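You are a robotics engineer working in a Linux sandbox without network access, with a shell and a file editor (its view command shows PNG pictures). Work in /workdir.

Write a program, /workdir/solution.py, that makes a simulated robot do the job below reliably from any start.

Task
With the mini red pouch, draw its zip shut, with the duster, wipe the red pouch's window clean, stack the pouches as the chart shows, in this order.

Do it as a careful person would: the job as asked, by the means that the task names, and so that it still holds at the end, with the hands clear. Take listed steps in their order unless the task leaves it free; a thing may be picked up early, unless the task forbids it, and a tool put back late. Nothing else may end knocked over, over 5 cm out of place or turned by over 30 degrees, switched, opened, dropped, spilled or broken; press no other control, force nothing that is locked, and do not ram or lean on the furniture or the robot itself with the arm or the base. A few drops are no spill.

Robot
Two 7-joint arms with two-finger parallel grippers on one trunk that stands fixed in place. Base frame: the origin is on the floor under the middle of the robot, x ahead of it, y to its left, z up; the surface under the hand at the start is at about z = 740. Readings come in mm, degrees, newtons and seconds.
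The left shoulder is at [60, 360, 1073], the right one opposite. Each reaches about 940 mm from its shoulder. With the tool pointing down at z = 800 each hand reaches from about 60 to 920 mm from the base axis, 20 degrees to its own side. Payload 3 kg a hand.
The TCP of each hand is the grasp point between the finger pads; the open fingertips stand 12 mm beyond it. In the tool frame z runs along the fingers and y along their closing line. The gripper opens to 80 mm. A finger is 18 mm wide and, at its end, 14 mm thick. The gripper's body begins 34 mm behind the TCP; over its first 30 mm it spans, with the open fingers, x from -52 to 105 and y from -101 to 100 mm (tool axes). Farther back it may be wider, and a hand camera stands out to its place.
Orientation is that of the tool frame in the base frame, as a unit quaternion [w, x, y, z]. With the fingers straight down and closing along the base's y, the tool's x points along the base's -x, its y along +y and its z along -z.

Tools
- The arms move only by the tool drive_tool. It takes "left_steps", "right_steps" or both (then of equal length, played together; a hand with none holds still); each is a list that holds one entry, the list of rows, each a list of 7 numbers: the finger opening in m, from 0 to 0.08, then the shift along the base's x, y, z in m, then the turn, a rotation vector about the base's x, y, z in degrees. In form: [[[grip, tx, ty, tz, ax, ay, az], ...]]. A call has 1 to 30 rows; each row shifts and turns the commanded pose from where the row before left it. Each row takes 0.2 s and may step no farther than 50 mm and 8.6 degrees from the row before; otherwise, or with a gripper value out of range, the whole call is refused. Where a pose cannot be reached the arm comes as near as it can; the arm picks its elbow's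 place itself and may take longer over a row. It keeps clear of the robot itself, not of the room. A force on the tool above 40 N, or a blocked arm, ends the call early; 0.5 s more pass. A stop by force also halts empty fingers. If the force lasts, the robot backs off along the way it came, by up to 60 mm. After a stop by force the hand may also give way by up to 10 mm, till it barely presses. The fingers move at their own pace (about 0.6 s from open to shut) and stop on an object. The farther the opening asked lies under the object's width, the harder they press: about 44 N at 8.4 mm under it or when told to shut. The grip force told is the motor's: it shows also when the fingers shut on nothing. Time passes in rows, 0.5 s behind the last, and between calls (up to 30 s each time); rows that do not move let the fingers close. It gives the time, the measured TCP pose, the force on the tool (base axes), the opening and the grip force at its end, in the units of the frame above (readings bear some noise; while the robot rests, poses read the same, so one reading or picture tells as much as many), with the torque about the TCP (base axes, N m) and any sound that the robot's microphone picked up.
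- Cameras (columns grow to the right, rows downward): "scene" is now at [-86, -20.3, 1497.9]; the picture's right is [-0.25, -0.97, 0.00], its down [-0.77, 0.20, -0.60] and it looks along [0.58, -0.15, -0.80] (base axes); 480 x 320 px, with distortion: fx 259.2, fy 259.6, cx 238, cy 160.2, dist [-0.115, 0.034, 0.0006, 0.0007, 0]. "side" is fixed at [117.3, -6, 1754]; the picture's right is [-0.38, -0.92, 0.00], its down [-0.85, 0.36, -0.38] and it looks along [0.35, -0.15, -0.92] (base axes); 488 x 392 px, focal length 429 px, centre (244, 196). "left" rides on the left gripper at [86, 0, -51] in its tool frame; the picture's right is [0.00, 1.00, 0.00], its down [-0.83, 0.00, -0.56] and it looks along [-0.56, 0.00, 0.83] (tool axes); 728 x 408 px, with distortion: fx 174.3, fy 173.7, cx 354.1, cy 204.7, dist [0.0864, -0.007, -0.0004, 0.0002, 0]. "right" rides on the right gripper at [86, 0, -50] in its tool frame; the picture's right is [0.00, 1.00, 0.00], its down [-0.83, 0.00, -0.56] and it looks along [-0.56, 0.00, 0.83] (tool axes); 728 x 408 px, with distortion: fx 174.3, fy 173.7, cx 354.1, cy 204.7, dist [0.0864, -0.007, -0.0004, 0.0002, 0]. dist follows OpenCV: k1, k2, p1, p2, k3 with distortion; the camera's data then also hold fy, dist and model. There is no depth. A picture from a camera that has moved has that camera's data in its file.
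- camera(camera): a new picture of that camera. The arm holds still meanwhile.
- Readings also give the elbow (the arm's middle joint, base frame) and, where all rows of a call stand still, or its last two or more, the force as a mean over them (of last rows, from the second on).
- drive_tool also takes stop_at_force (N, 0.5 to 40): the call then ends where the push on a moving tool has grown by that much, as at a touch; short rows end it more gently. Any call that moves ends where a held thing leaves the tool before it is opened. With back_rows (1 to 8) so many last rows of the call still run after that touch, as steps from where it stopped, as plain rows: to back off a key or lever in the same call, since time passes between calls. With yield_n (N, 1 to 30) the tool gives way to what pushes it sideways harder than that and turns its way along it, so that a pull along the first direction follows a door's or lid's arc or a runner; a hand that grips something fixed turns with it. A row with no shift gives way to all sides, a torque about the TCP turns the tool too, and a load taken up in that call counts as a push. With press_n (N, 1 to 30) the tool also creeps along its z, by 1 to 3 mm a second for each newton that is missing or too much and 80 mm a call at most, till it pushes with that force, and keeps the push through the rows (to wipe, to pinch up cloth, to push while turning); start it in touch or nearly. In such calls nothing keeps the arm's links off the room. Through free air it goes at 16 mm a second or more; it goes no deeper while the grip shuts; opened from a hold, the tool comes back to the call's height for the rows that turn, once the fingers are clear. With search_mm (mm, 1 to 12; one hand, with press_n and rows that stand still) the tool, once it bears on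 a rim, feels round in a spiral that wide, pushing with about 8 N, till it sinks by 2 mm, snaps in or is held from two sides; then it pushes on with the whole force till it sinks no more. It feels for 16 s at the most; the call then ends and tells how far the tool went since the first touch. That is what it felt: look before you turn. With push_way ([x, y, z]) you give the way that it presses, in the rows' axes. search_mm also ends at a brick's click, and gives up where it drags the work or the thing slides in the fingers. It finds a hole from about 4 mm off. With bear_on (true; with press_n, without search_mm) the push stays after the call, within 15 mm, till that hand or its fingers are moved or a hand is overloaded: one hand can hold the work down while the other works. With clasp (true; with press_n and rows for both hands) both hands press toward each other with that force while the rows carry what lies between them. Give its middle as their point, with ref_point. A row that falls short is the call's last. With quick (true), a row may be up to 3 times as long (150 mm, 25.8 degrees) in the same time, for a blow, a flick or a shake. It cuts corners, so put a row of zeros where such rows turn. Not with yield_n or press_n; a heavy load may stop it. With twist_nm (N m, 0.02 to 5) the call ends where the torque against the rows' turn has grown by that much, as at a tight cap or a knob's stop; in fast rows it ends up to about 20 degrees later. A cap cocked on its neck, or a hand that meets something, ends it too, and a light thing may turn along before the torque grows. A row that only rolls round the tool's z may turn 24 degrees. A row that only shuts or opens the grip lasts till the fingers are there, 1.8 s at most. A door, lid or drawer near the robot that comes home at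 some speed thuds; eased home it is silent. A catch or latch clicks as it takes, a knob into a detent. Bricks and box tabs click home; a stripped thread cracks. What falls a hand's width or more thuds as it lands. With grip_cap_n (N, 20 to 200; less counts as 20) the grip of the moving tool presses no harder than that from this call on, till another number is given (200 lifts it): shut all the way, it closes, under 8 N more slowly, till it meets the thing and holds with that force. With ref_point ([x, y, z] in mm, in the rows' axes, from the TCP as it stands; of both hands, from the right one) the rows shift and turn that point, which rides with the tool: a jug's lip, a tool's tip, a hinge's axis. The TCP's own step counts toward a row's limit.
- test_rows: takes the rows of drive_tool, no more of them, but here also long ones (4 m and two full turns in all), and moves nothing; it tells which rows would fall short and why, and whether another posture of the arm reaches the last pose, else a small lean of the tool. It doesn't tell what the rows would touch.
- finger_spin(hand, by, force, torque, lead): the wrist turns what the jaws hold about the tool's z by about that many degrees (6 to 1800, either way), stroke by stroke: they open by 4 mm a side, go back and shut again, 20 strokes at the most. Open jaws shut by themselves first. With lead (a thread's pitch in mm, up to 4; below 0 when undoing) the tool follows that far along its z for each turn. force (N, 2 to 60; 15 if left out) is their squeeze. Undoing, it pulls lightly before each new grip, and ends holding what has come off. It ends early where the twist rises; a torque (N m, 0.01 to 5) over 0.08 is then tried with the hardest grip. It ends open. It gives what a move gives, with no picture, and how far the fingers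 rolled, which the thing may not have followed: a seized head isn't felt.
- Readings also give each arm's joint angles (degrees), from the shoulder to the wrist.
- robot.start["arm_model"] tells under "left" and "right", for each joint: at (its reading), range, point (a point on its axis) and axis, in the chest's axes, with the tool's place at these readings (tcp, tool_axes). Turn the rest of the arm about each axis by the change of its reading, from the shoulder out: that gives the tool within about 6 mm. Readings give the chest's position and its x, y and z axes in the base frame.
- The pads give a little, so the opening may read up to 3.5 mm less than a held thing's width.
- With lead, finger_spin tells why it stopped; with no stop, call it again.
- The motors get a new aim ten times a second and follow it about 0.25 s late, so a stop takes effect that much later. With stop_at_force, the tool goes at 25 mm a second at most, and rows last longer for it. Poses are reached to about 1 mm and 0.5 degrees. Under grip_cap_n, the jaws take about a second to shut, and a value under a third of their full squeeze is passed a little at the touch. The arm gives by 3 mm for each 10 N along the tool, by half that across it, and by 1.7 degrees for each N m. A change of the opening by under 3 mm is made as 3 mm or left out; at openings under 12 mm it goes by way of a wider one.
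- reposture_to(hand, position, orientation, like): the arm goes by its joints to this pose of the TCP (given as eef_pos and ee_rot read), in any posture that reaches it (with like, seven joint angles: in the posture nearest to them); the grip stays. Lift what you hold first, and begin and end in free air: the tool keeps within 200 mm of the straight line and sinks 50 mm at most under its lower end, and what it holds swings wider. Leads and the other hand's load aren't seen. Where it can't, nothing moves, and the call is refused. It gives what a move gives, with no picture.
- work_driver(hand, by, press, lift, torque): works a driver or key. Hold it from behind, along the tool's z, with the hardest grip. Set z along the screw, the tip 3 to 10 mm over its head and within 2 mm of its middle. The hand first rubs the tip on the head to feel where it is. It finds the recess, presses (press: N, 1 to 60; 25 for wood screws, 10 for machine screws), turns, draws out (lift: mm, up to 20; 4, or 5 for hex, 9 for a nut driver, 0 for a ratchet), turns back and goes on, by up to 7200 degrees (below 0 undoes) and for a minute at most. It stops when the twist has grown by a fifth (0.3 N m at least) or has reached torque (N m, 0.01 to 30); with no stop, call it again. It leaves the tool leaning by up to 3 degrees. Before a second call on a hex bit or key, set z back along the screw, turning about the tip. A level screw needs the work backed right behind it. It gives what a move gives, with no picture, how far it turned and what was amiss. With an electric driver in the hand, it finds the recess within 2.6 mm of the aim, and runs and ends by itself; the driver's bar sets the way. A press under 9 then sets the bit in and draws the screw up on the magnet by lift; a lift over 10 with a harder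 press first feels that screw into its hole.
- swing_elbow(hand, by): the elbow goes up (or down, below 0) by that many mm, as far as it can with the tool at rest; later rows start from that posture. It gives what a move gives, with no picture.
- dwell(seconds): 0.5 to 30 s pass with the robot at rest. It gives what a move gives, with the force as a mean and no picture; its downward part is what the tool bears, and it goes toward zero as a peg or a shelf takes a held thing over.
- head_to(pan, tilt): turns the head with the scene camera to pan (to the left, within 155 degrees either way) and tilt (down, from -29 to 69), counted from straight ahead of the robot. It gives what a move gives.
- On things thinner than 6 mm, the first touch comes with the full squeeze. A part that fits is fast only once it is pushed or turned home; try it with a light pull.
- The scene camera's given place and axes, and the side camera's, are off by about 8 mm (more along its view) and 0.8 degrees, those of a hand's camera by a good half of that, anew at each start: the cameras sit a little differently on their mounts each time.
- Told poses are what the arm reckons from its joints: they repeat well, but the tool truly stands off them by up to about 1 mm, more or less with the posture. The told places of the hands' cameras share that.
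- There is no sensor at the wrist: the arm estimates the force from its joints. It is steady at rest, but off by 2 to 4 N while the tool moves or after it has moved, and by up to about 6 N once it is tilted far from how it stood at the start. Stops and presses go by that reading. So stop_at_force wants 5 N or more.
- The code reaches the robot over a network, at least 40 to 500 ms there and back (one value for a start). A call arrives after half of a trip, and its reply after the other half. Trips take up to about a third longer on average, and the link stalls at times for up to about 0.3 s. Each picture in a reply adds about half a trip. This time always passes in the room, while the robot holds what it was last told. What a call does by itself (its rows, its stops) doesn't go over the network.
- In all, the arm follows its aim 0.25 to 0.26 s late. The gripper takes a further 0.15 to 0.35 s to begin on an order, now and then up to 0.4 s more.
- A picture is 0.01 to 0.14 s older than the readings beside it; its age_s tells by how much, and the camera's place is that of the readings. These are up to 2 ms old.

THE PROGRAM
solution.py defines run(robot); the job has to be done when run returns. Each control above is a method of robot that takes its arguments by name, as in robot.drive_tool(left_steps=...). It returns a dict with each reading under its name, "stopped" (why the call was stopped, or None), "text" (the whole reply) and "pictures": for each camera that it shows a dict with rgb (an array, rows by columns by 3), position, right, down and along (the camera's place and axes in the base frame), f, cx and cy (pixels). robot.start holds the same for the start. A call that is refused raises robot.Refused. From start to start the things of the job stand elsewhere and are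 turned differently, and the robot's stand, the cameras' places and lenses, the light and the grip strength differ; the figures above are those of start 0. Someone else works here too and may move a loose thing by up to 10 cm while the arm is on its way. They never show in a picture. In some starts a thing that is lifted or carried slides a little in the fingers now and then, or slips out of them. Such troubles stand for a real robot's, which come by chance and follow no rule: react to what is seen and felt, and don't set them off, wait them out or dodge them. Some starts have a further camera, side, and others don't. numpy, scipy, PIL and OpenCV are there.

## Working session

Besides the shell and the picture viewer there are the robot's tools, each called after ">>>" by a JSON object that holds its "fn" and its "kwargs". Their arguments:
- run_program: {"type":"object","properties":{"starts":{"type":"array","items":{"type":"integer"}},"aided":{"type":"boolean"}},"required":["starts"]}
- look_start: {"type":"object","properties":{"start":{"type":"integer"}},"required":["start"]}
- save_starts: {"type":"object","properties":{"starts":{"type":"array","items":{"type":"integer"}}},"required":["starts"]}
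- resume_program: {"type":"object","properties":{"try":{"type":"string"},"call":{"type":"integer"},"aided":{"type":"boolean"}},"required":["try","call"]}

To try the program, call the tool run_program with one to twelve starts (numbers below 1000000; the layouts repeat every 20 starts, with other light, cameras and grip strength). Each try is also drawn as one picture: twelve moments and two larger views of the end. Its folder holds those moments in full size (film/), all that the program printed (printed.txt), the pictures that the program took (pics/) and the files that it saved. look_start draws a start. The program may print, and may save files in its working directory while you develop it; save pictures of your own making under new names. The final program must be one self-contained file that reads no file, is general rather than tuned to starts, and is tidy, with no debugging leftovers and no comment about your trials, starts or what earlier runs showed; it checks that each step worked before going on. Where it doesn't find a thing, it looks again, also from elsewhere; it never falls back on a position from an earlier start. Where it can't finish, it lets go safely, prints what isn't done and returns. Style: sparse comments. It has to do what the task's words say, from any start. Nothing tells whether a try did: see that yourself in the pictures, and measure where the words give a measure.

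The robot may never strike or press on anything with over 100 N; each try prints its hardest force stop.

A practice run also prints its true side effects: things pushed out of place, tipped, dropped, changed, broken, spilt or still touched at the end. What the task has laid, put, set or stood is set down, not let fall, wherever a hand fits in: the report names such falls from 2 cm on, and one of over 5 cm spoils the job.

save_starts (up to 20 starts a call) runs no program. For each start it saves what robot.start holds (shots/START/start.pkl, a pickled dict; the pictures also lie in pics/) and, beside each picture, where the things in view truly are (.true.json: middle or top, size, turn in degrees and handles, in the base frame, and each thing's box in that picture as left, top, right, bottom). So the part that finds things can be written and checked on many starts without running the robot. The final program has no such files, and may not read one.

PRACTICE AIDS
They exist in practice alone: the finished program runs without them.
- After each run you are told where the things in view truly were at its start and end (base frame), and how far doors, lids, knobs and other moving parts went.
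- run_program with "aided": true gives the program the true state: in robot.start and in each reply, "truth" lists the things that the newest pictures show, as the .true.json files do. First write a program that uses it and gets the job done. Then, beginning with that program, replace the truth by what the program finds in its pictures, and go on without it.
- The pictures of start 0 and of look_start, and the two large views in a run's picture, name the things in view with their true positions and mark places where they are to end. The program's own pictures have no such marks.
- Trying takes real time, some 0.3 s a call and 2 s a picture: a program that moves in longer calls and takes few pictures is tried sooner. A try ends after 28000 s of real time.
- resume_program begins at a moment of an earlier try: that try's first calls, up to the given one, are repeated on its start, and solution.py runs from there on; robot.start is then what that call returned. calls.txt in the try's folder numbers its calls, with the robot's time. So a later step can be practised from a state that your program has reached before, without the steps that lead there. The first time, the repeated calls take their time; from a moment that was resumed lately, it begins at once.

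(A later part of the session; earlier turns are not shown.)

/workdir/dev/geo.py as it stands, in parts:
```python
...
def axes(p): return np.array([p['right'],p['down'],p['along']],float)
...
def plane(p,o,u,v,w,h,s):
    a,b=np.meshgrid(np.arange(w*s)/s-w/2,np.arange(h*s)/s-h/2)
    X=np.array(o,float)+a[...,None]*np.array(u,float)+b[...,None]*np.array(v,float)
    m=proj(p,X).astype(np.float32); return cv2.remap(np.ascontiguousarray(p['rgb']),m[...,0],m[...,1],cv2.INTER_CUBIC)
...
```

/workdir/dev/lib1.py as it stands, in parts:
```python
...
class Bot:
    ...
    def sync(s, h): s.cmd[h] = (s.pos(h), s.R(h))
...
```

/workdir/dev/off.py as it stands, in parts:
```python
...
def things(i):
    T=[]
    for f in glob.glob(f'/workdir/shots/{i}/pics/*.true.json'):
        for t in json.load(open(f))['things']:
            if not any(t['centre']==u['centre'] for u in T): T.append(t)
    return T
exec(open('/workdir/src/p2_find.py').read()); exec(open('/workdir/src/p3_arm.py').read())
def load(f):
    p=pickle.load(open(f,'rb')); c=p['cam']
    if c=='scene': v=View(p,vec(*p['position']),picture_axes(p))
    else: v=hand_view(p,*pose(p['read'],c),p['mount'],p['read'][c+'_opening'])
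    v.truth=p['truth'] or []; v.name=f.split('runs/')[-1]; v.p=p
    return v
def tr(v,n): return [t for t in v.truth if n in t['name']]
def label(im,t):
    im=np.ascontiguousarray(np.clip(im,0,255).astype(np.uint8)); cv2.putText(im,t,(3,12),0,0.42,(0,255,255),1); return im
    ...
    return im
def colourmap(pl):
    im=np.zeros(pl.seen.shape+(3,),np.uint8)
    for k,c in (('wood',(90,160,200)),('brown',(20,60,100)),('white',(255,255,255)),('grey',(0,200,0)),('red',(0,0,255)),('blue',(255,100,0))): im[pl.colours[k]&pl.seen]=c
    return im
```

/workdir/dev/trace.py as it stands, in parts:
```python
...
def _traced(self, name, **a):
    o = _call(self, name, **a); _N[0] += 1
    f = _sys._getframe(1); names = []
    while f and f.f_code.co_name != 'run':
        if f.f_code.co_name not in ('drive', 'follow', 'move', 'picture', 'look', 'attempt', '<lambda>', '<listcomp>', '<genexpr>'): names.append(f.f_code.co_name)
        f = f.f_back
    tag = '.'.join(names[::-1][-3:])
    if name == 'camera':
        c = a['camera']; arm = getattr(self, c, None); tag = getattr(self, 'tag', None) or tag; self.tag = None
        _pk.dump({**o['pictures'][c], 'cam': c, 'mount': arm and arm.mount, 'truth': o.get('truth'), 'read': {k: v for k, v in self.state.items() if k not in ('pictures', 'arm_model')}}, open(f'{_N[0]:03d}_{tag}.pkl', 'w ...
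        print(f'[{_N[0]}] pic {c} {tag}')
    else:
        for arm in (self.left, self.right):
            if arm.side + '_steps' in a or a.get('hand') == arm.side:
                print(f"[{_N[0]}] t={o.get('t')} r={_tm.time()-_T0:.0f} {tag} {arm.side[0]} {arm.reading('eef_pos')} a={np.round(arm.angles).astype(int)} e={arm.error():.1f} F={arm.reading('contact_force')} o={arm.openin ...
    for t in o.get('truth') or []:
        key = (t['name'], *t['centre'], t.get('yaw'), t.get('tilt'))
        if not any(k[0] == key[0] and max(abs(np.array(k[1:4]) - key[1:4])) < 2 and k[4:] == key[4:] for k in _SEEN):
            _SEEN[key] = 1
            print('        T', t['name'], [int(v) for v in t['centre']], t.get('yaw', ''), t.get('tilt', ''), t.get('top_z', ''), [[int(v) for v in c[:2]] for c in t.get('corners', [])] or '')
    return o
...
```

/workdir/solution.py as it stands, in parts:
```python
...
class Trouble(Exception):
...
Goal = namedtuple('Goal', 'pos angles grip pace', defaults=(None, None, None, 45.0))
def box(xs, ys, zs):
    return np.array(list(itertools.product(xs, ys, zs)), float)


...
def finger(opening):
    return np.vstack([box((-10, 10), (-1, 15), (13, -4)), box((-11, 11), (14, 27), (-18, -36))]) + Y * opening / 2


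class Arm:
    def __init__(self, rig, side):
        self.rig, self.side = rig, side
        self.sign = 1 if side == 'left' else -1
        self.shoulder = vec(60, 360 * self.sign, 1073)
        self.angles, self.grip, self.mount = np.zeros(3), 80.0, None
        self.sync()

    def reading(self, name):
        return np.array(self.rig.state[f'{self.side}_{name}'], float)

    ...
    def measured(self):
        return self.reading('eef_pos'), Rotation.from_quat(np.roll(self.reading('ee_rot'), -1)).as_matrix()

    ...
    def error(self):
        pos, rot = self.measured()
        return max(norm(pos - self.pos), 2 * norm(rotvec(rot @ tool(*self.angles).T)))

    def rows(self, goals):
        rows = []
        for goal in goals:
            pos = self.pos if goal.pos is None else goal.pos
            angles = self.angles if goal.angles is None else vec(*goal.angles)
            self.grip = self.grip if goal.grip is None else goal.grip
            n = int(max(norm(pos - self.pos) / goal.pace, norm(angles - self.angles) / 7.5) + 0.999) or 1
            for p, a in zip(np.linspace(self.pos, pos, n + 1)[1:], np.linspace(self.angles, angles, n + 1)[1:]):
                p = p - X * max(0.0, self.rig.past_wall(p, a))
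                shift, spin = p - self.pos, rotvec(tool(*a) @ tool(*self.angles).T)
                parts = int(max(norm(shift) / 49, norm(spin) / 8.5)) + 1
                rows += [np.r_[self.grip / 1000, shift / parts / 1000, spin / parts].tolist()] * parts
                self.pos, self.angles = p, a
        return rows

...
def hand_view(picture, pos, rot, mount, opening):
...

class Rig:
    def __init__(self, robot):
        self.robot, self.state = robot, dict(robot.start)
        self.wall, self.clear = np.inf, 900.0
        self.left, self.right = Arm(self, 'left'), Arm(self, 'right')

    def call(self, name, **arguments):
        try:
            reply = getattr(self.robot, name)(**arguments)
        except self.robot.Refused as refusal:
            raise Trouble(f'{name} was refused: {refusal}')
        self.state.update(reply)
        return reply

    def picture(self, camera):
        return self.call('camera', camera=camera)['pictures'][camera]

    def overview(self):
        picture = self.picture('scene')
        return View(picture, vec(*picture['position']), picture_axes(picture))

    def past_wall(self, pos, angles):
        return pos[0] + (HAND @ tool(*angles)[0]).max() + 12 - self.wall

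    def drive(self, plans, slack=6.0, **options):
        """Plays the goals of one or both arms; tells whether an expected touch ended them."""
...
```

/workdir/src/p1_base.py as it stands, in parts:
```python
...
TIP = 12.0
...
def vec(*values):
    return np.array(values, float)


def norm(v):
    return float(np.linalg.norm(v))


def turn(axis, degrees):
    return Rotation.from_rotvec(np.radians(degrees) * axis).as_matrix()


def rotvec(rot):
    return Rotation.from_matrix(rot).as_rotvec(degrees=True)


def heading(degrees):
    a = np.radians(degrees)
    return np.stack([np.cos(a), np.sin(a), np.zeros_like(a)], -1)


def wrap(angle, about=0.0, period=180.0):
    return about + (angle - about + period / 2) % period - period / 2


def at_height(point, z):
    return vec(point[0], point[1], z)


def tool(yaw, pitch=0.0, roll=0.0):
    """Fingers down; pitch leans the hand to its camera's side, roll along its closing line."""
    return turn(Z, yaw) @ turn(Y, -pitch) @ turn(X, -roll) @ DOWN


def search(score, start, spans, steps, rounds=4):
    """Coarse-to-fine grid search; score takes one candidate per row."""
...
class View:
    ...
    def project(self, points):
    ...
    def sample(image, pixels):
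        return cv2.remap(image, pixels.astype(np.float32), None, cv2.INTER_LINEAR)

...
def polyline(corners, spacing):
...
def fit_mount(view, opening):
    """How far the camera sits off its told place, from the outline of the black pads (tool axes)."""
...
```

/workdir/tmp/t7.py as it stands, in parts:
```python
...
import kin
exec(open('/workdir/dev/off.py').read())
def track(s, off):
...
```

```bash
cd /workdir; cat > src/p2_find.py <<'E'


# ---------------------------------------------------------------- finding things

POUCH, CORNER = vec(52.3, 76.8), 26.0
PLATE, CARD = vec(72.5, 100), vec(55, 80)
THICK = {'red': 36.0, 'blue': 24.5, 'card': 2.0, 'plate': 8.0, 'duster': 3.0, 'rack': 110.0}
ZIP_DEPTH, ZIP_END = 12.0, 63.0


class Thing(namedtuple('Thing', 'pos yaw', defaults=(0.0,))):
    """The middle of a thing's top, and the heading of its short axis."""

    def at(self, x, y, z=0.0):
        return self.pos + turn(Z, self.yaw) @ vec(x, y, z)

    def local(self, point):
        return (point - self.pos) @ turn(Z, self.yaw)


def apart(a, b):
    return norm((a - b)[:2])


def placed(points, poses):
    """Points turned and shifted by each row of x, y, yaw."""
    ahead, left = heading(poses[:, 2:]), heading(poses[:, 2:] + 90)
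    return points[:, :1] * ahead + points[:, 1:2] * left + points[:, 2:] * Z + poses[:, None] * (1, 1, 0)


def disc(size):
    return cv2.getStructuringElement(cv2.MORPH_ELLIPSE, (int(size) | 1,) * 2)


def colour_mask(view, colour):
    """Pale colours are judged against the board's wood, which takes out the camera's cast."""
    r, g, b = np.moveaxis(view.log, 2, 0)
    tan = (r - b > 0.24) & (r - g < 0.36) & (g - b > 0.1)
    wood = tan & (g >= np.percentile(g[tan], 95) - 0.3) if tan.any() else ~tan
    warm, light = r - b - np.median((r - b)[wood]), g - np.median(g[wood])
    masks = {
        'red': (r - g > 0.45) & (b - g > -0.12),
        'blue': (b - r > 0.4) & (b - g > 0.1),
        'wood': (abs(warm) < 0.15) & (r - g < 0.3) & (light > -0.45),
        'rack': tan & (light < -0.5),
        'plate': (abs(warm + 0.38) < 0.18) & (light > -0.2),
        'duster': (abs(warm + 0.28) < 0.12) & (abs(light + 0.45) < 0.4),
        'pull': (light < -0.7) & (abs(r - g) < 0.4),
    }
    return masks[colour].astype(np.float32)


class Plan:
    """A view redrawn square on, as if all that it shows lay in one plane."""

    def __init__(self, view, middle, half, cell, axes=(X, Y), wall=np.inf):
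        rows, columns = (np.arange(-h, h + cell, cell) for h in half)
        self.points = middle + rows[:, None, None] * axes[0] + columns[:, None] * axes[1]
        self.view, self.cell, self.pixels = view, cell, view.project(self.points)
        self.seen = (self.show(view.free) > 0.99) & (self.points[..., 0] < wall)

    def show(self, image):
        return self.view.sample(image, self.pixels)

    def mask(self, colour):
        return self.seen & (self.show(colour_mask(self.view, colour)) > 0.5)

    def morph(self, mask, how, size):
        return cv2.morphologyEx(mask.astype(np.uint8), how, disc(size / self.cell)) > 0

    def blobs(self, colour, least, fill=0, trim=0, within=True):
        """Patches of a colour with at least that area, the largest first."""
        mask = self.morph(self.mask(colour) & within, cv2.MORPH_CLOSE, fill)
        labels, _ = ndimage.label(self.morph(mask, cv2.MORPH_OPEN, trim))
        areas = np.bincount(labels.ravel())[1:] * self.cell ** 2
        return [labels == i + 1 for i in np.argsort(-areas) if areas[i] >= least]

    def oblong(self, blob):
        points = self.points[blob]
        (x, y), (a, b), angle = cv2.minAreaRect(points[:, :2].astype(np.float32))
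        return Thing(vec(x, y, points[0, 2]), wrap(angle + 90 * (a > b)))


def find_layout(view, floor, wall):
    """Rough places of everything on the board that bears the red pouch, from afar."""
    plan = Plan(view, vec(650, 0, floor + 12), (500, 850), 3.0, wall=wall - 25)
    reds = plan.blobs('red', 5000, 12, 12)
    for wood in plan.blobs('wood', 40000, trim=12):
        board = wood.any(axis=1)[:, None] & wood.any(axis=0)
        red = [blob for blob in reds if board[blob].mean() > 0.6]
        if red:
            near = plan.morph(board, cv2.MORPH_DILATE, 120)
            found = {
                'red': red[:1],
                'blue': plan.blobs('blue', 6000, 0, 60, near),
                'duster': plan.blobs('duster', 2500, 6, 36, board)[:1],
                'plate': plan.blobs('plate', 14000, 0, 75, near)[:1],
                'rack': plan.blobs('rack', 4000, 15, 45, board)[:1],
            }
            return {kind: [Thing(at_height(pos, floor + THICK[kind]), yaw) for pos, yaw in map(plan.oblong, blobs)]
                    for kind, blobs in found.items() if blobs}
    return {}


def find_bare_spot(view, near):
    plan = Plan(view, near, (60, 170), 2.0)
    room = ndimage.distance_transform_edt(np.pad(plan.morph(plan.mask('wood'), cv2.MORPH_CLOSE, 10), 1))[1:-1, 1:-1]
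    return plan.points[np.unravel_index(room.argmax(), room.shape)] if room.max() > 12 else None


def find_chart_bar(view, x):
    """Where the line of sight to the chart's red bar crosses the upright plane at x."""
    plan = Plan(view, vec(x, view.eye[1], 1100), (270, 700), 2.0, (Z, Y))
    blue = plan.morph(plan.mask('blue'), cv2.MORPH_DILATE, 60)
    bars = [blob for blob in plan.blobs('red', 600, 14) if blue[blob].any()]
    return plan.points[bars[0]].mean(axis=0) if bars else None


def crossing(eyes, points):
    ways = [(point - eye) / norm(point - eye) for eye, point in zip(eyes, points)]
    across = [np.eye(3) - np.outer(way, way) for way in ways]
    return np.linalg.solve(sum(across), sum(a @ eye for a, eye in zip(across, eyes)))


def read_chart(view, bar, floor):
    """The layers from the bottom up: coloured bars are pouches, thin tan ones are cards."""
    plan = Plan(view, at_height(bar, floor + 280), (220, 35), 1.0, (Z, Y))
    seen = plan.seen.all(axis=1)
    r, g, b = plan.show(view.log).mean(axis=1).T
    blue, red = (ndimage.binary_closing(seen & rows, np.ones(9)) for rows in (b - r > 0.5, r - g > 0.6))
    rest = seen & ~blue & ~red
    if not rest.any():
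        return []
    paper = rest & (g >= np.median(g[rest]))
    card = rest & (g - b > np.median((g - b)[paper]) + 0.06) & (g < np.median(g[paper]) - 0.15)
    layers = [(band.start, kind) for kind, rows, least in (('blue', blue, 15), ('red', red, 15), ('card', card, 3))
              for band, in ndimage.find_objects(ndimage.label(rows)[0]) if band.stop - band.start >= least]
    return [kind for _, kind in sorted(layers)]


def fit_outline(view, unlike, guess, half, corner=0.0, thick=0.0):
    """The pose at which the image steps up most clearly across the outline of a box."""
    arc = (0, 30, 60, 90) if corner else (0,)
    corners = [vec(*(half - corner), 0) * np.sign(heading(45.0 + q)) + corner * heading(q + a + 0.0)
               for q in (0, 90, 180, 270) for a in arc]
    points, ways = polyline(corners + corners[:1], 9)

    def score(poses, gaps):
        at, way = placed(points + Z * guess.pos[2], poses), placed(ways, poses * Z)
        at[..., 2] -= thick * (np.cross(view.eye - at, way)[..., 2] > 0)
        sides = [view.across(unlike, at, way, gap) for gap in gaps]
        return np.mean([np.tanh((out - inside) / (0.1 + inside)) * seen for inside, out, seen in sides], axis=(0, 2))

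    pixel = view.focal[0] / norm(guess.pos - view.eye)
    pose, quality = search(lambda p: score(p, [7 * pixel]), (*guess.pos[:2], guess.yaw), (30, 30, 18), (5, 5, 6), 1)
    if quality < 0.7:
        pose, _ = search(lambda p: score(p, [9 * pixel]), pose, (130, 130, 90), (10, 10, 10), 1)
    gaps = vec(1.5, 3, 5) * pixel
    (x, y, yaw), quality = search(lambda p: score(p, gaps), pose, (9, 9, 8), (3, 3, 2))
    return Thing(vec(x, y, guess.pos[2]), wrap(yaw, guess.yaw)), quality


def find(view, kind, guess):
    """The thing near the guess, and how well it shows, from 0 to 1."""
    if kind == 'rack':
        return find_racked_card(view, guess)
    if kind == 'duster':
        return find_duster(view, guess)
    if kind == 'card':
        image = view.log - np.median(Plan(view, guess.pos, (25, 25), 5.0).show(view.log), axis=(0, 1))
        return fit_outline(view, np.hypot(image[..., 1], 3 * (image[..., 0] - image[..., 2])), guess, CARD)
    unlike = 1 - cv2.morphologyEx(colour_mask(view, kind), cv2.MORPH_CLOSE, disc(9))
    shape = (PLATE, 0.0) if kind == 'plate' else (POUCH, CORNER)
    return fit_outline(view, 0.25 * unlike, guess, *shape, THICK[kind])


def find_duster(view, guess):
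    plan = Plan(view, guess.pos, (190, 190), 2.0)
    wood, best = plan.mask('wood'), (guess, 0.0)
    for blob in plan.blobs('duster', 1500, 8, 24):
        around = plan.morph(blob, cv2.MORPH_DILATE, 24) & ~plan.morph(blob, cv2.MORPH_DILATE, 10)
        quality = (wood[around].mean() + plan.seen[around].all()) / 2 * (blob.sum() * plan.cell ** 2 < 15000)
        if quality > best[1]:
            best = Thing(plan.points[blob].mean(axis=0)), quality
    return best


def find_racked_card(view, guess):
    """An upright card, by its light cut edges round a dark face; its yaw is that of its top edge."""
    w = CARD[1]
    points, ways = polyline(vec((-w, 0, -70), (-w, 0, 0), (w, 0, 0), (w, 0, -50)) + Z * guess.pos[2], 6)
    inner = points * (0.93, 1, 1) - Z * 7
    green = np.ascontiguousarray(view.log[..., 1])

    def score(poses, gap):
        at = placed(points, poses)
        one, other, seen = view.across(green, at, placed(ways, poses * Z), gap)
        edge, face = (view.sample(green, view.project(p)) for p in (at, placed(inner, poses)))
        peak = np.tanh(4 * (edge - one)) + np.tanh(4 * (edge - other))
        return ((peak + np.tanh(4 * (edge - face))) * seen).mean(axis=1) / 2

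    pose, _ = search(lambda p: score(p, 3.0), (*guess.pos[:2], 0), (51, 130, 4), (3, 1.3, 2), 1)
    (x, y, yaw), quality = search(lambda p: score(p, 2.5), pose, (4, 1.5, 1.5), (1, 0.5, 0.5), 2)
    return Thing(vec(x, y, guess.pos[2]), yaw), quality


def zip_track(s):
    """The slider's place on a pouch and the heading into the pouch, s mm on from the middle of its end."""
    straight = POUCH[0] - CORNER
    bend = np.clip((abs(s) - straight) / (ZIP_END - straight), 0, 1) * 90
    inward = 90 + np.sign(s) * bend
    middle = np.stack([np.clip(s, -straight, straight), CORNER - POUCH[1] + np.maximum(abs(s) - ZIP_END, 0),
                       np.full_like(bend, -ZIP_DEPTH)], -1)
    return middle - CORNER * heading(inward), inward


def find_pull(views, pouch):
    """How far along its track the slider is, the heading from its pull to it, and how well the pull shows."""
    darks = [cv2.GaussianBlur(colour_mask(view, 'pull'), (0, 0), 1.2) for view in views]
    lengths, weights = vec(9, 12, 15, 18, 21, 24, 27, 33, 36)[:, None], vec(1, 1, 1, 1, 1, 1, 1, -1, -1) / 7

    def score(poses):
        s, azimuth, droop = poses.T
        slider, inward = zip_track(s)
        slope = heading(droop)
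        way = -(heading(inward + azimuth) * slope[:, :1] + Z * slope[:, 1:2])[:, None] @ turn(Z, -pouch.yaw)
        at = pouch.pos + slider[:, None] @ turn(Z, -pouch.yaw) + way * lengths
        total = 0
        for view, dark in zip(views, darks):
            one, other, seen = view.across(dark, at, way, 7 * view.focal[0] / norm(pouch.pos - view.eye))
            total = total + ((view.sample(dark, view.project(at)) - (one + other) / 2) * seen) @ weights
        return total / len(views)

    (s, azimuth, _), quality = search(score, (0, 0, 25), (72, 88, 35), (3, 8, 7), 3)
    return s, zip_track(s)[1] + azimuth, quality
E
python - <<'E'
s=open('/workdir/src/p3_arm.py').read()
a=s.index('    def rows(self'); b=s.index('class Rig:')
s=s[:a]+'''    def holds(self):
        return self.grip == 0 and self.opening > 0.7

    def lean(self, pos, angles):
        """How far the hand has to lean away from the shoulder to leave the arm room."""
        return float(np.clip((370 - apart(wrist(pos, angles), self.shoulder)) / 5.5, 0, 15))

    def rows(self, goals):
        rows = []
        for goal in goals:
            pos = self.pos if goal.pos is None else goal.pos
            angles = self.angles if goal.angles is None else vec(*goal.angles)
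            self.grip = self.grip if goal.grip is None else goal.grip
            n = int(max(norm(pos - self.pos) / goal.pace, norm(angles - self.angles) / 7.5) + 0.98) or 1
            for p, a in zip(np.linspace(self.pos, pos, n + 1)[1:], np.linspace(self.angles, angles, n + 1)[1:]):
                shift, spin = self.rig.off_wall(p, a) - self.pos, rotvec(tool(*a) @ tool(*self.angles).T)
                parts = int(max(norm(shift) / 49, norm(spin) / 8.5)) + 1
                shift = np.round(shift / parts, 1)
                rows += [np.r_[self.grip / 1000, shift / 1000, spin / parts].tolist()] * parts
                self.pos, self.angles = self.pos + shift * parts, a
        return rows

    def follow(self, goals, **options):
        return self.rig.drive({self: goals}, **options)

    def move(self, pos=None, angles=None, grip=None, pace=45.0, rest=0, **options):
        return self.follow([Goal(pos, angles, grip, pace)] + [Goal()] * rest, **options)

    def swing(self, pos, angles):
        """By the joints, into the posture with the elbow up."""
        x, y, _ = wrist(pos, angles) - self.shoulder
        bearing = np.degrees(np.arctan2(y, x))
        like = vec(-self.sign * bearing, 20, 0, 125, 0, 35, self.sign * (angles[0] - bearing))
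        quaternion = np.roll(Rotation.from_matrix(tool(*angles)).as_quat(), 1)
        reply = self.rig.call('reposture_to', hand=self.side, position=pos.tolist(),
                              orientation=quaternion.tolist(), like=like.tolist())
        self.pos, self.angles = pos, angles
        if reply['stopped'] or self.error() > 8:
            self.sync()
            raise Trouble(reply['stopped'] or 'the arm fell short')

    def travel(self, pos, angles, grip=None):
        """Up, across and down; a swing bulges outward, so near the wall it goes in two parts."""
        rig, angles = self.rig, vec(*angles)
        if self.pos[2] < rig.clear - 1:
            self.move(at_height(self.pos, rig.clear))
        above = rig.off_wall(at_height(pos, max(pos[2], rig.clear)), angles)
        shift, spin, bulge = above - self.pos, angles - self.angles, apart(above, self.pos) ** 2 / 800
        excess = max(rig.past_wall(self.pos + shift * k, self.angles + spin * k) + bulge * k * (1 - k)
                     for k in (0.15, 0.3, 0.5, 0.7, 0.85))
        if excess > 2:
            self.swing(self.pos + shift / 2 - X * (15 + 2 * min(excess, 40)), self.angles + spin / 2)
        self.swing(above, angles)
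        if pos[2] < rig.clear or grip not in (None, self.grip):
            self.move(pos, grip=grip)

    def park(self):
        self.travel(self.home, (0, 0, 0))

    def calibrate(self, picture):
        pos, rot = self.measured()
        view = View(picture, (picture['position'] - pos) @ rot, picture_axes(picture) @ rot)
        shift, quality = fit_mount(view, self.opening)
        self.mount = view.eye + shift * (quality > 0.5)

    def shoot(self):
        return self.rig.picture(self.side), *self.measured(), self.opening

    def view(self, picture, pos, rot, opening):
        tilted = rot @ Rotation.from_rotvec(self.tilt).as_matrix()
        view = View(picture, pos + tilted @ self.mount, picture_axes(picture) @ rot @ tilted.T)
        body = box((-24, 26), np.linspace(-104, 104, 9), (-32, -50))
        for part in (finger(opening), finger(opening) * (1, -1, 1), body):
            outline = cv2.convexHull(view.project(pos + part @ rot.T).astype(np.int32))
            cv2.fillConvexPoly(view.free, outline, 0)
        return view

    def look(self):
        return self.view(*self.shoot())

    def aim(self, eye, angles):
        self.travel(eye - tool(*angles) @ self.mount, angles, 80)


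def wrist(pos, angles):
    return pos - tool(*angles)[:, 2] * 320


def picture_axes(picture):
    return vec(picture['right'], picture['down'], picture['along'])


'''+s[b:]
s=s.replace('''        self.angles, self.grip, self.mount = np.zeros(3), 80.0, None
''','''        self.home = vec(420, 580 * self.sign, 1020)
        self.angles, self.grip, self.source = np.zeros(3), 80.0, None
        self.mount, self.tilt = None, np.zeros(3)
''').replace('''        self.sync()

    def reading''','''        self.sync()
        self.calibrate(rig.state['pictures'].get(side) or rig.picture(side))

    def reading''').replace('''.max() + 12 - self.wall
''','''.max() + 14 - self.wall

    def off_wall(self, pos, angles):
        return pos - X * max(0.0, self.past_wall(pos, angles))
''')
open('/workdir/src/p3_arm.py','w').write(s)
s=open('/workdir/dev/off.py').read()
s=s.replace("    else: v=hand_view(p,*pose(p['read'],c),p['mount'],p['read'][c+'_opening'])","    else:\n        a=Arm.__new__(Arm); a.mount=p['mount']; a.tilt=p.get('tilt',np.zeros(3)); v=a.view(p,*pose(p['read'],c),p['read'][c+'_opening'])")
s=s[:s.index('def colourmap')]+'''def colourmap(v):
    im=np.zeros(v.free.shape+(3,),np.uint8)
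    for k,c in (('pull',(255,0,255)),('wood',(90,160,200)),('rack',(20,60,100)),('plate',(255,255,255)),('duster',(0,200,0)),('red',(0,0,255)),('blue',(255,100,0))): im[(colour_mask(v,k)*v.free)>0]=c
    return im
'''
open('/workdir/dev/off.py','w').write(s)
E
cat > tmp/t3.py <<'E'
exec(open('/workdir/dev/off.py').read())
BX={0:(455,-140),1:(505,-90),9:(655,-40)}
for s,(bx,by) in BX.items():
    def g(n):
        f=glob.glob(f'/workdir/runs/013_start{s}/*_{n}.pkl'); return load(f[0]) if f else None
    for n,c,o in (('red','red',(-85,0)),('pull0','red',(-85,0)),('pull1','red',(-85,0)),('over','red',(-85,0)),('blue2l','blue',(90,295)),('blue3','blue',(90,108)),('blue1','blue',(-75,270)),('over','blue',(90,108)),('duster','duster',(-85,-230)),('over','duster',(-85,-230))):
        v=g(n)
        if not v: continue
        near=vec(bx+o[0],by+o[1],749+THICK[c]); out=[]
        for d,y in (((12,-9,0),4),((-60,-70,0),50)):
            t0=time.time(); t,q=find(v,c,Thing(near+d,y)); out.append((np.round((t.pos-near)[:2],1).tolist(),round(float(t.yaw),1),round(q,2),round(time.time()-t0,2)))
        print(s,n,c,out)
    red=find(g('red'),'red',Thing(vec(bx-85,by,785)))[0]
    for N in (['red'],['pull0'],['red','pull0'],['red','duster']): t0=time.time(); print('   pull',N,np.array(find_pull([g(n) for n in N],red)),round(time.time()-t0,2))
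    print('   spot',find_bare_spot(g('red'),at_height(red.pos,749))-red.pos)
    for k,n in enumerate(['plate0','plate1','plate2','plate3','held0']):
        v=g(n); t0=time.time()
        if not v: continue
        if k in(0,4): t=tr(v,'plate')[0]; kind='plate'
        else:
            t=[c for c in tr(v,'card') if c['tilt']<10 or c['tilt']>170]; kind='card'
            if not t: continue
            t=max(t,key=lambda c:c['centre'][2])
        c=at_height(t['centre'],t['foot_top_z'][1]); th,q=find(v,kind,Thing(c+(12,-15,0),5)); print('   sheet',n,(th.pos-c)[:2],wrap(th.yaw-t['yaw']-90),round(q,2),round(time.time()-t0,2))
    for n in ('card0a','card1a','card2a','card0b','over'):
        v=g(n)
        if not v: continue
        t0=time.time(); th,q=find(v,'rack',Thing(vec(bx+90,by-290,859)))
        C=[np.array(c['centre']) for c in tr(v,'card') if 60<c['tilt']<120]
        if C: c=min(C,key=lambda c:apart(c,th.pos)); print('   up',n,(th.pos-c)[:2],c[1]-by,th.yaw,round(q,2),round(time.time()-t0,2))
E
python tmp/t3.py
```

```text
0 red red [([-1.9, -1.6], 0.8, 0.93, 0.04), ([-1.9, -1.5], 1.0, 0.93, 0.2)]
0 pull0 red [([-1.1, -3.6], 0.0, 0.97, 0.04), ([-0.8, -3.2], -0.2, 0.98, 0.21)]
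0 pull1 red [([-3.2, -4.2], 1.5, 0.69, 0.04), ([-0.5, -3.5], -3.2, 0.67, 0.18)]
0 over red [([-4.1, -3.2], 0.5, 0.88, 0.04), ([-4.1, -3.4], 0.2, 0.89, 0.2)]
0 blue2l blue [([0.0, 2.1], -0.2, 0.88, 0.04), ([-162.4, -21.8], 0.2, 0.79, 0.18)]
0 over blue [([-6.1, -3.2], -0.8, 0.63, 0.04), ([-6.2, -3.4], -1.0, 0.66, 0.19)]
0 duster duster [([-3.4, -1.4], 0.0, np.float64(1.0), 0.01), ([-3.4, -1.8], 0.0, np.float64(1.0), 0.01)]
0 over duster [([-3.5, -2.7], 0.0, np.float64(1.0), 0.01), ([-3.4, -2.4], 0.0, np.float64(1.0), 0.01)]
   pull ['red'] [-42.     5.5    0.79] 0.04
   pull ['pull0'] [-43.5  141.82   0.54] 0.04
   pull ['red', 'pull0'] [-42.     5.5    0.39] 0.06
   pull ['red', 'duster'] [-35.25  -9.95   0.58] 0.06
   spot [   0. -132.  -36.]
   sheet plate0 [-2.25 -2.25] 0.25 0.99 0.05
   sheet plate1 [-2.62 -1.5 ] -0.25 0.84 0.04
   sheet plate2 [ 0.38 -1.88] 0.25 0.9 0.04
   sheet held0 [ 2.12 -1.88] 0.25 0.82 0.05
   up card0a [-1.   1.9] -326.0 0.75 0.85 0.4
   up card1a [-1.5   2.15] -326.0 0.75 0.84 0.4
   up card2a [-2.    1.15] -326.0 0.25 0.82 0.42
   up card0b [-1.   1.3] -290.0 0.5 0.85 0.43
   up over [-3.    1.55] -362.0 0.75 1.0 0.41
1 red red [([-1.9, 0.2], 0.2, 0.93, 0.04), ([-2.2, 0.4], -0.2, 0.93, 0.17)]
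1 pull0 red [([-1.4, -2.8], 1.0, 0.94, 0.04), ([-1.5, -2.1], 1.5, 0.93, 0.18)]
1 pull1 red [([-3.4, -3.8], -1.2, 0.54, 0.17), ([21.0, -25.0], 96.2, 0.37, 0.17)]
1 over red [([-3.4, 0.2], 0.2, 0.84, 0.04), ([-3.4, 0.0], 0.0, 0.85, 0.19)]
1 blue2l blue [([-0.8, 1.0], 0.5, 0.9, 0.04), ([-0.9, 1.1], 0.5, 0.87, 0.17)]
1 blue3 blue [([0.5, -1.8], 0.0, 0.88, 0.04), ([0.4, -1.5], 0.0, 0.88, 0.2)]
1 blue1 blue [([-0.4, -1.6], 0.2, 0.97, 0.04), ([-0.4, -1.5], 0.2, 0.96, 0.18)]
1 over blue [([-4.9, -0.1], 0.0, 0.81, 0.04), ([-4.9, 0.0], 0.0, 0.82, 0.2)]
1 duster duster [([-2.5, 0.3], 0.0, np.float64(1.0), 0.01), ([-2.5, 0.1], 0.0, np.float64(1.0), 0.01)]
1 over duster [([-2.6, 0.4], 0.0, np.float64(1.0), 0.01), ([-2.5, 0.4], 0.0, np.float64(1.0), 0.01)]
   pull ['red'] [-40.5    5.18   0.77] 0.04
   pull ['pull0'] [-33.75 -12.27   0.67] 0.04
   pull ['red', 'pull0'] [-34.5   -8.11   0.49] 0.06
   pull ['red', 'duster'] [-36.75  -7.63   0.51] 0.06
   spot [-22. 132. -36.]
   sheet plate0 [-2.62  0.38] 0.5 0.83 0.05
   sheet plate1 [-1.88  0.  ] 0.75 0.92 0.04
   sheet plate2 [-1.88 -0.38] 0.25 0.97 0.04
   sheet plate3 [0.5 0. ] 0.5 0.96 0.04
   sheet held0 [ 0.   -1.12] 0.25 0.76 0.05
   up card0a [-1.5   4.25] -326.0 0.25 0.9 0.5
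   up card1a [-2.    2.35] -290.0 0.5 0.92 0.44
   up card2a [-1.5  2.2] -326.0 0.75 0.93 0.44
   up card0b [-1.   1.8] -290.0 0.5 0.88 0.43
   up over [-2.   3.5] -326.0 0.25 1.09 0.44
9 red red [([0.1, 2.5], -0.5, 0.93, 0.04), ([0.4, 1.5], 0.0, 0.93, 0.18)]
9 pull0 red [([0.0, 0.6], -1.2, 0.96, 0.04), ([0.0, 0.8], 0.0, 0.98, 0.2)]
9 pull1 red [([-0.6, 1.1], -2.0, 0.61, 0.18), ([0.2, 0.9], -1.0, 0.6, 0.19)]
9 over red [([3.5, 1.8], -0.5, 0.94, 0.04), ([3.4, 1.5], -0.5, 0.95, 0.18)]
9 blue2l blue [([0.5, 0.6], -0.2, 0.89, 0.04), ([0.8, 0.8], 0.0, 0.84, 0.18)]
9 over blue [([4.8, 1.9], -0.2, 0.82, 0.04), ([4.5, 1.9], -0.2, 0.83, 0.19)]
9 duster duster [([0.2, 2.1], 0.0, np.float64(1.0), 0.01), ([0.3, 2.1], 0.0, np.float64(1.0), 0.01)]
9 over duster [([1.9, 3.0], 0.0, np.float64(1.0), 0.01), ([1.9, 2.8], 0.0, np.float64(1.0), 0.01)]
   pull ['red'] [-40.5    5.18   0.76] 0.04
   pull ['pull0'] [-33.75 -12.27   0.59] 0.04
   pull ['red', 'pull0'] [-34.5   -6.11   0.48] 0.07
   pull ['red', 'duster'] [-33.75  -8.27   0.49] 0.06
   spot [ 16. 132. -36.]
   sheet plate0 [0.12 1.5 ] -0.5 0.97 0.05
   sheet plate1 [1.62 2.25] -0.5 0.92 0.04
   sheet plate2 [3.12 0.75] -0.75 0.82 0.04
   sheet plate3 [1.62 3.  ] -0.75 0.78 0.04
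   sheet held0 [1.25 1.5 ] 0.25 0.8 0.05
   up card0a [-1.    2.65] -289.0 -0.25 0.94 0.49
   up card1a [-1.5   3.05] -325.0 -0.25 0.94 0.44
   up card2a [-1.  2.] -325.0 -0.5 0.89 0.47
   up card0b [-0.5   2.35] -289.0 -0.75 0.92 0.41
   up over [-1.    2.65] -361.0 -0.75 0.97 0.47
```

```bash
cd /workdir; sed -i 's/gaps = vec(1.5, 3, 5) \* pixel/gaps = vec(0.8, 2, 4.5) * pixel/; s/        return total \/ len(views)/        return total \/ len(views) - abs(droop) \/ 1000/' src/p2_find.py; cat > src/p4_job.py <<'E'


# ---------------------------------------------------------------- the job

TABLE = 740.0
REACH = 778.0


class Job:
    def __init__(self, robot):
        self.rig = Rig(robot)
        self.left, self.right = self.rig.left, self.rig.right
        self.floor = TABLE + 10
        self.things, self.chart, self.stack = {}, [], []

    def attempt(self, step, *arguments, tries=3):
        for remaining in range(tries - 1, -1, -1):
            try:
                return step(*arguments)
            except Trouble as trouble:
                print(f'{step.__name__}: {trouble}')
                self.let_go()
                if not remaining:
                    raise

    def let_go(self):
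        for arm in (self.left, self.right):
            try:
                if arm.holds() and arm.source:
                    pos, angles = arm.source
                    arm.travel(pos + Z * 110, angles)
                    arm.move(pos + Z * 3, pace=5, stop_at_force=8)
                arm.source = None
                if arm.grip == 0:
                    arm.move(grip=16, rest=2)
                if apart(arm.pos, arm.home) > 50:
                    arm.move(arm.pos + Z * 45, pace=15)
                    arm.move(arm.pos + (0, 40 * arm.sign, 90))
                    arm.park()
            except Trouble as trouble:
                print(f'clearing the {arm.side} hand: {trouble}')

    # -- looking

    def hover(self, arm, kind, thing, yaw, shift=0.0):
        height = {'plate': 230, 'card': 210, 'rack': 190}.get(kind, 170)
        eye = thing.pos + shift + Z * height - heading(yaw) * (35 + 20 * abs(np.sin(np.radians(yaw - thing.yaw))))
        arm.aim(eye + vec(-40, 70, 0) * (kind == 'rack'), (yaw, 0, 0))

    def locate(self, arm, kind, guess, yaw=0.0):
        """Looks from straight above; failing that, from higher up and from all round."""
        shifts = [vec(0, 0, 110), vec(0, 130, 90), vec(0, -130, 90), vec(-110, 0, 90)]
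        shift = np.zeros(3)
        for _ in range(8):
            self.hover(arm, kind, guess, yaw, shift)
            thing, quality = find(arm.look(), kind, Thing(guess.pos + shift * (0.6, 0.6, 0), guess.yaw))
            if quality > 0.55 and not shift.any() and apart(thing.pos, guess.pos) < (150 if kind == 'rack' else 35):
                return thing
            if quality > 0.55:
                guess, shift = thing, np.zeros(3)
            elif shifts:
                shift = shifts.pop(0)
            else:
                break
        raise Trouble(f'the {kind} thing was not found')

    def survey(self):
        rig = self.rig
        rig.drive({arm: [Goal(arm.home, (0, 0, 0), 80)] for arm in (self.left, self.right)}, slack=60)
        view, rough = self.scan(('red',))
        rig.wall = max(thing.pos[0] for things in rough.values() for thing in things) + 50
        red = self.gauge(rough['red'][0])
        self.study_chart(view)
        _, self.things = self.scan(('red', 'duster', 'plate', 'rack') + ('blue',) * self.chart.count('blue'), view)
        slip = (red.pos - self.things['red'][0].pos) * (1, 1, 0)
        self.things = {kind: [Thing(pos + slip, yaw) for pos, yaw in things] for kind, things in self.things.items()}

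    def scan(self, wanted, view=None):
        for pan in (None, None, -10, -40, 20):
            if pan is not None:
                self.right.park()
                self.rig.call('head_to', pan=pan, tilt=50)
            view = view or self.rig.overview()
            layout = find_layout(view, self.floor, self.rig.wall)
            if all(len(layout.get(kind, ())) >= wanted.count(kind) for kind in wanted):
                return view, layout
            view = None
        raise Trouble('not all things of the job were found')

    def gauge(self, guess):
        """Feels the board's height, and takes the right camera's tilt from two views of the red pouch."""
        arm = self.right
        red = self.locate(arm, 'red', guess)
        shots = [arm.shot]
        spot = find_bare_spot(arm.view(*arm.shot), at_height(red.pos, self.floor))
        if spot is None:
            raise Trouble('no bare spot shows on the board')
        arm.travel(at_height(spot, TABLE + 50), (0, 0, 0), 0)
        if not arm.move(at_height(spot, TABLE - 10), pace=2, stop_at_force=6):
            raise Trouble('the board was not felt')
        self.floor = arm.pos[2] - TIP - 0.3
        self.rig.clear = self.floor + 160
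        red = Thing(at_height(red.pos, self.floor + THICK['red']), red.yaw)
        self.hover(arm, 'red', red, 110.0)
        shots.append(arm.shoot())

        def mismatch(*tilt):
            arm.tilt = vec(*tilt, 0)
            a, b = (find(arm.view(*shot), 'red', red)[0].pos for shot in shots)
            return (a - b)[:2]

        gaps = np.array([mismatch(*tilt) for tilt in ((0.03, 0), (0, 0.03), (-0.03, 0), (0, -0.03))])
        tilt = np.linalg.lstsq((gaps[2:] - gaps[:2]).T / 0.06, gaps.mean(axis=0), rcond=None)[0]
        arm.tilt = vec(*tilt, 0) * (norm(tilt) < 0.04)
        return find(arm.view(*shots[1]), 'red', red)[0]

    def study_chart(self, overview):
        """Reads the chart, whose distance is also that of the wall."""
        arm, safe = self.left, self.rig.wall
        guess = find_chart_bar(overview, safe + 70)
        eyes, points = [], []
        for aside in (90, -90, 0, -250, 250):
            arm.aim(vec(safe - 230, aside + (0 if guess is None else guess[1]), self.floor + 380), (0, 30, 0))
            view = arm.look()
            point = find_chart_bar(view, safe)
            if point is not None:
                eyes, points = eyes + [view.eye], points + [point]
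            if len(points) == 2:
                break
        else:
            raise Trouble('the chart was not found')
        bar = crossing(eyes, points)
        self.rig.wall = bar[0] - 2
        for back, height in ((160, 230), (190, 260), (150, 200)):
            arm.aim(at_height(bar - X * back, self.floor + height), (0, 45, 0))
            self.chart = read_chart(arm.look(), bar, self.floor)
            if self.chart.count('red') == 1 and 'blue' in self.chart:
                return arm.park()
        raise Trouble('the chart could not be read')

    # -- the zip

    def inspect_zip(self, expected):
        arm = self.right
        red = self.things['red'][0] = self.locate(arm, 'red', self.things['red'][0], 70.0)
        views = [arm.view(*arm.shot)]
        for side in (expected, -expected):
            angles = (red.yaw + 90 + 25 * side, 0, 0)
            arm.aim(red.at(50 * side + 10, -135, 110), angles)
            views.append(arm.look())
            s, azimuth, quality = find_pull(views, red)
            if quality > 0.25:
                return red, s, azimuth
        raise Trouble('the pull was not found')

    def shut_zip(self):
        red, s, azimuth = self.inspect_zip(-1)
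        if s < ZIP_END - 9:
            self.draw_zip(red, s, azimuth)
            _, s, _ = self.inspect_zip(1)
        if s < ZIP_END - 9:
            raise Trouble('the slider is not at its end')

    def draw_zip(self, red, start, azimuth):
        arm = self.right

        def goal(s, yaw, pitch, height, pace=5.0):
            pos = red.at(*(zip_track(s)[0] - 13 * heading(yaw)))
            return Goal(at_height(pos, self.floor + height), (red.yaw + yaw, pitch, 0), pace=pace)

        inward = zip_track(start)[1]
        yaw = min(np.clip(azimuth, inward - 15, inward + 15), 145.0)
        lean = min(arm.lean(*goal(start, yaw, 0, 0)[:2]), 8)
        arm.follow([goal(start, yaw, -lean, 75, 30)._replace(grip=44)] + [Goal()] * 3)
        arm.follow([goal(start, yaw, -lean, 14.5 + lean / 10, 9)])
        arm.move(grip=0, rest=2, grip_cap_n=200)
        if not 0.7 < arm.opening < 2.6:
            raise Trouble('the pull is not between the fingers')
        path = [goal(s, np.clip(zip_track(s)[1], 85, 145), np.interp(s, (-30, 50), (-lean, 13)),
                     np.interp(s, (-30, 20), (17, 22))) for s in np.linspace(start, ZIP_END + 9, 24)]
        arm.follow(path[:1])
        self.hold(red.at(-4, 35), (red.yaw - 65, 16, 0), 50)
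        arm.follow(path + [Goal()] * 2, slack=10)
        arm.follow(path[-2:-1])
        arm.move(grip=14, rest=2)
        arm.move(arm.pos - heading(arm.angles[0]) * 15 + Z * 12, pace=8)
        self.unhold()

    def hold(self, point, angles, grip):
        """The left hand comes in from its own side and bears on the pouch."""
        arm = self.left
        arm.travel(at_height(point + Y * 190, self.rig.clear), angles)
        arm.follow([Goal(point + (0, 40, 50), grip=grip), Goal(point + Z * 30, pace=25),
                    Goal(at_height(point, self.floor + 23), pace=8)])
        arm.move(rest=3, press_n=20, bear_on=True, push_way=[0, 0, -1])

    def unhold(self):
        arm = self.left
        arm.follow([Goal(arm.pos + Z * 55, pace=12), Goal(at_height(arm.pos + Y * 190, self.rig.clear))])
        arm.park()
E
python - <<'E'
s=open('/workdir/src/p3_arm.py').read()
s=s.replace('''        return self.rig.picture(self.side), *self.measured(), self.opening
''','''        self.shot = self.rig.picture(self.side), *self.measured(), self.opening
        return self.shot
''').replace("self.mount, self.tilt = None, np.zeros(3)","self.mount, self.tilt, self.shot = None, np.zeros(3), None")
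open('/workdir/src/p3_arm.py','w').write(s)
s=open('/workdir/dev/trace.py').read()
s=s.replace("'mount': arm and arm.mount,","'mount': arm and arm.mount, 'tilt': arm and arm.tilt,").replace("'look', 'attempt',","'look', 'shoot', 'travel', 'aim', 'hover', 'attempt',")
s+='''def _logged(f):
    def g(*a):
        o = f(*a); print('    >>', f.__name__, *[x for x in a if isinstance(x, str)], str(o).replace('np.float64', '').replace('array', '')[:700]); return o
    return g
_find = find
def find(view, kind, guess):
    t, q = _find(view, kind, guess); print(f'    >> find {kind} {t.pos} yaw {t.yaw:.1f} q={q:.2f} (guess {guess.pos} {guess.yaw:.0f})'); return t, q
find_pull, read_chart, crossing = map(_logged, (find_pull, read_chart, crossing))
'''
s=s.replace("    for t in o.get('truth') or []:\n","    for t in o.get('truth') or []:\n        if not any(w in t['name'] for w in ('pouch', 'card', 'duster', 'plate')): continue\n")
open('/workdir/dev/trace.py','w').write(s)
E
cat > dev/m1.py <<'E'
def run(robot):
    job = Job(robot)
    job.attempt(job.survey, tries=1)
    print(job.floor, job.rig.wall, np.degrees(job.right.tilt).round(2).tolist(), job.chart, job.things)
    job.attempt(job.shut_zip, tries=1)
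E
cat > build.sh <<'E'
#!/bin/bash
# build.sh [main]: with a main file a traced build, else the clean one
cd /workdir
if [ -n "$1" ]; then cat src/p1_base.py src/p2_find.py src/p3_arm.py dev/trace.py src/p4_job.py $1 > solution.py
else cat src/p1_base.py src/p2_find.py src/p3_arm.py src/p4_job.py src/p5_run.py > solution.py; fi
python -c "import ast;ast.parse(open('/workdir/solution.py').read())"
E
chmod +x build.sh; ./build.sh dev/m1.py; python -m pyflakes solution.py 2>&1 | head; sed -n '/^class Rig/,$p' src/p3_arm.py | head -30
```

```text
python3.13: No module named pyflakes
class Rig:
    def __init__(self, robot):
        self.robot, self.state = robot, dict(robot.start)
        self.wall, self.clear = np.inf, 900.0
        self.left, self.right = Arm(self, 'left'), Arm(self, 'right')

    def call(self, name, **arguments):
        try:
            reply = getattr(self.robot, name)(**arguments)
        except self.robot.Refused as refusal:
            raise Trouble(f'{name} was refused: {refusal}')
        self.state.update(reply)
        return reply

    def picture(self, camera):
        return self.call('camera', camera=camera)['pictures'][camera]

    def overview(self):
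        picture = self.picture('scene')
        return View(picture, vec(*picture['position']), picture_axes(picture))

    def past_wall(self, pos, angles):
        return pos[0] + (HAND @ tool(*angles)[0]).max() + 14 - self.wall

    def off_wall(self, pos, angles):
        return pos - X * max(0.0, self.past_wall(pos, angles))

    def drive(self, plans, slack=6.0, **options):
        """Plays the goals of one or both arms; tells whether an expected touch ended them."""
        rows = {arm: arm.rows(goals) for arm, goals in plans.items()}
```

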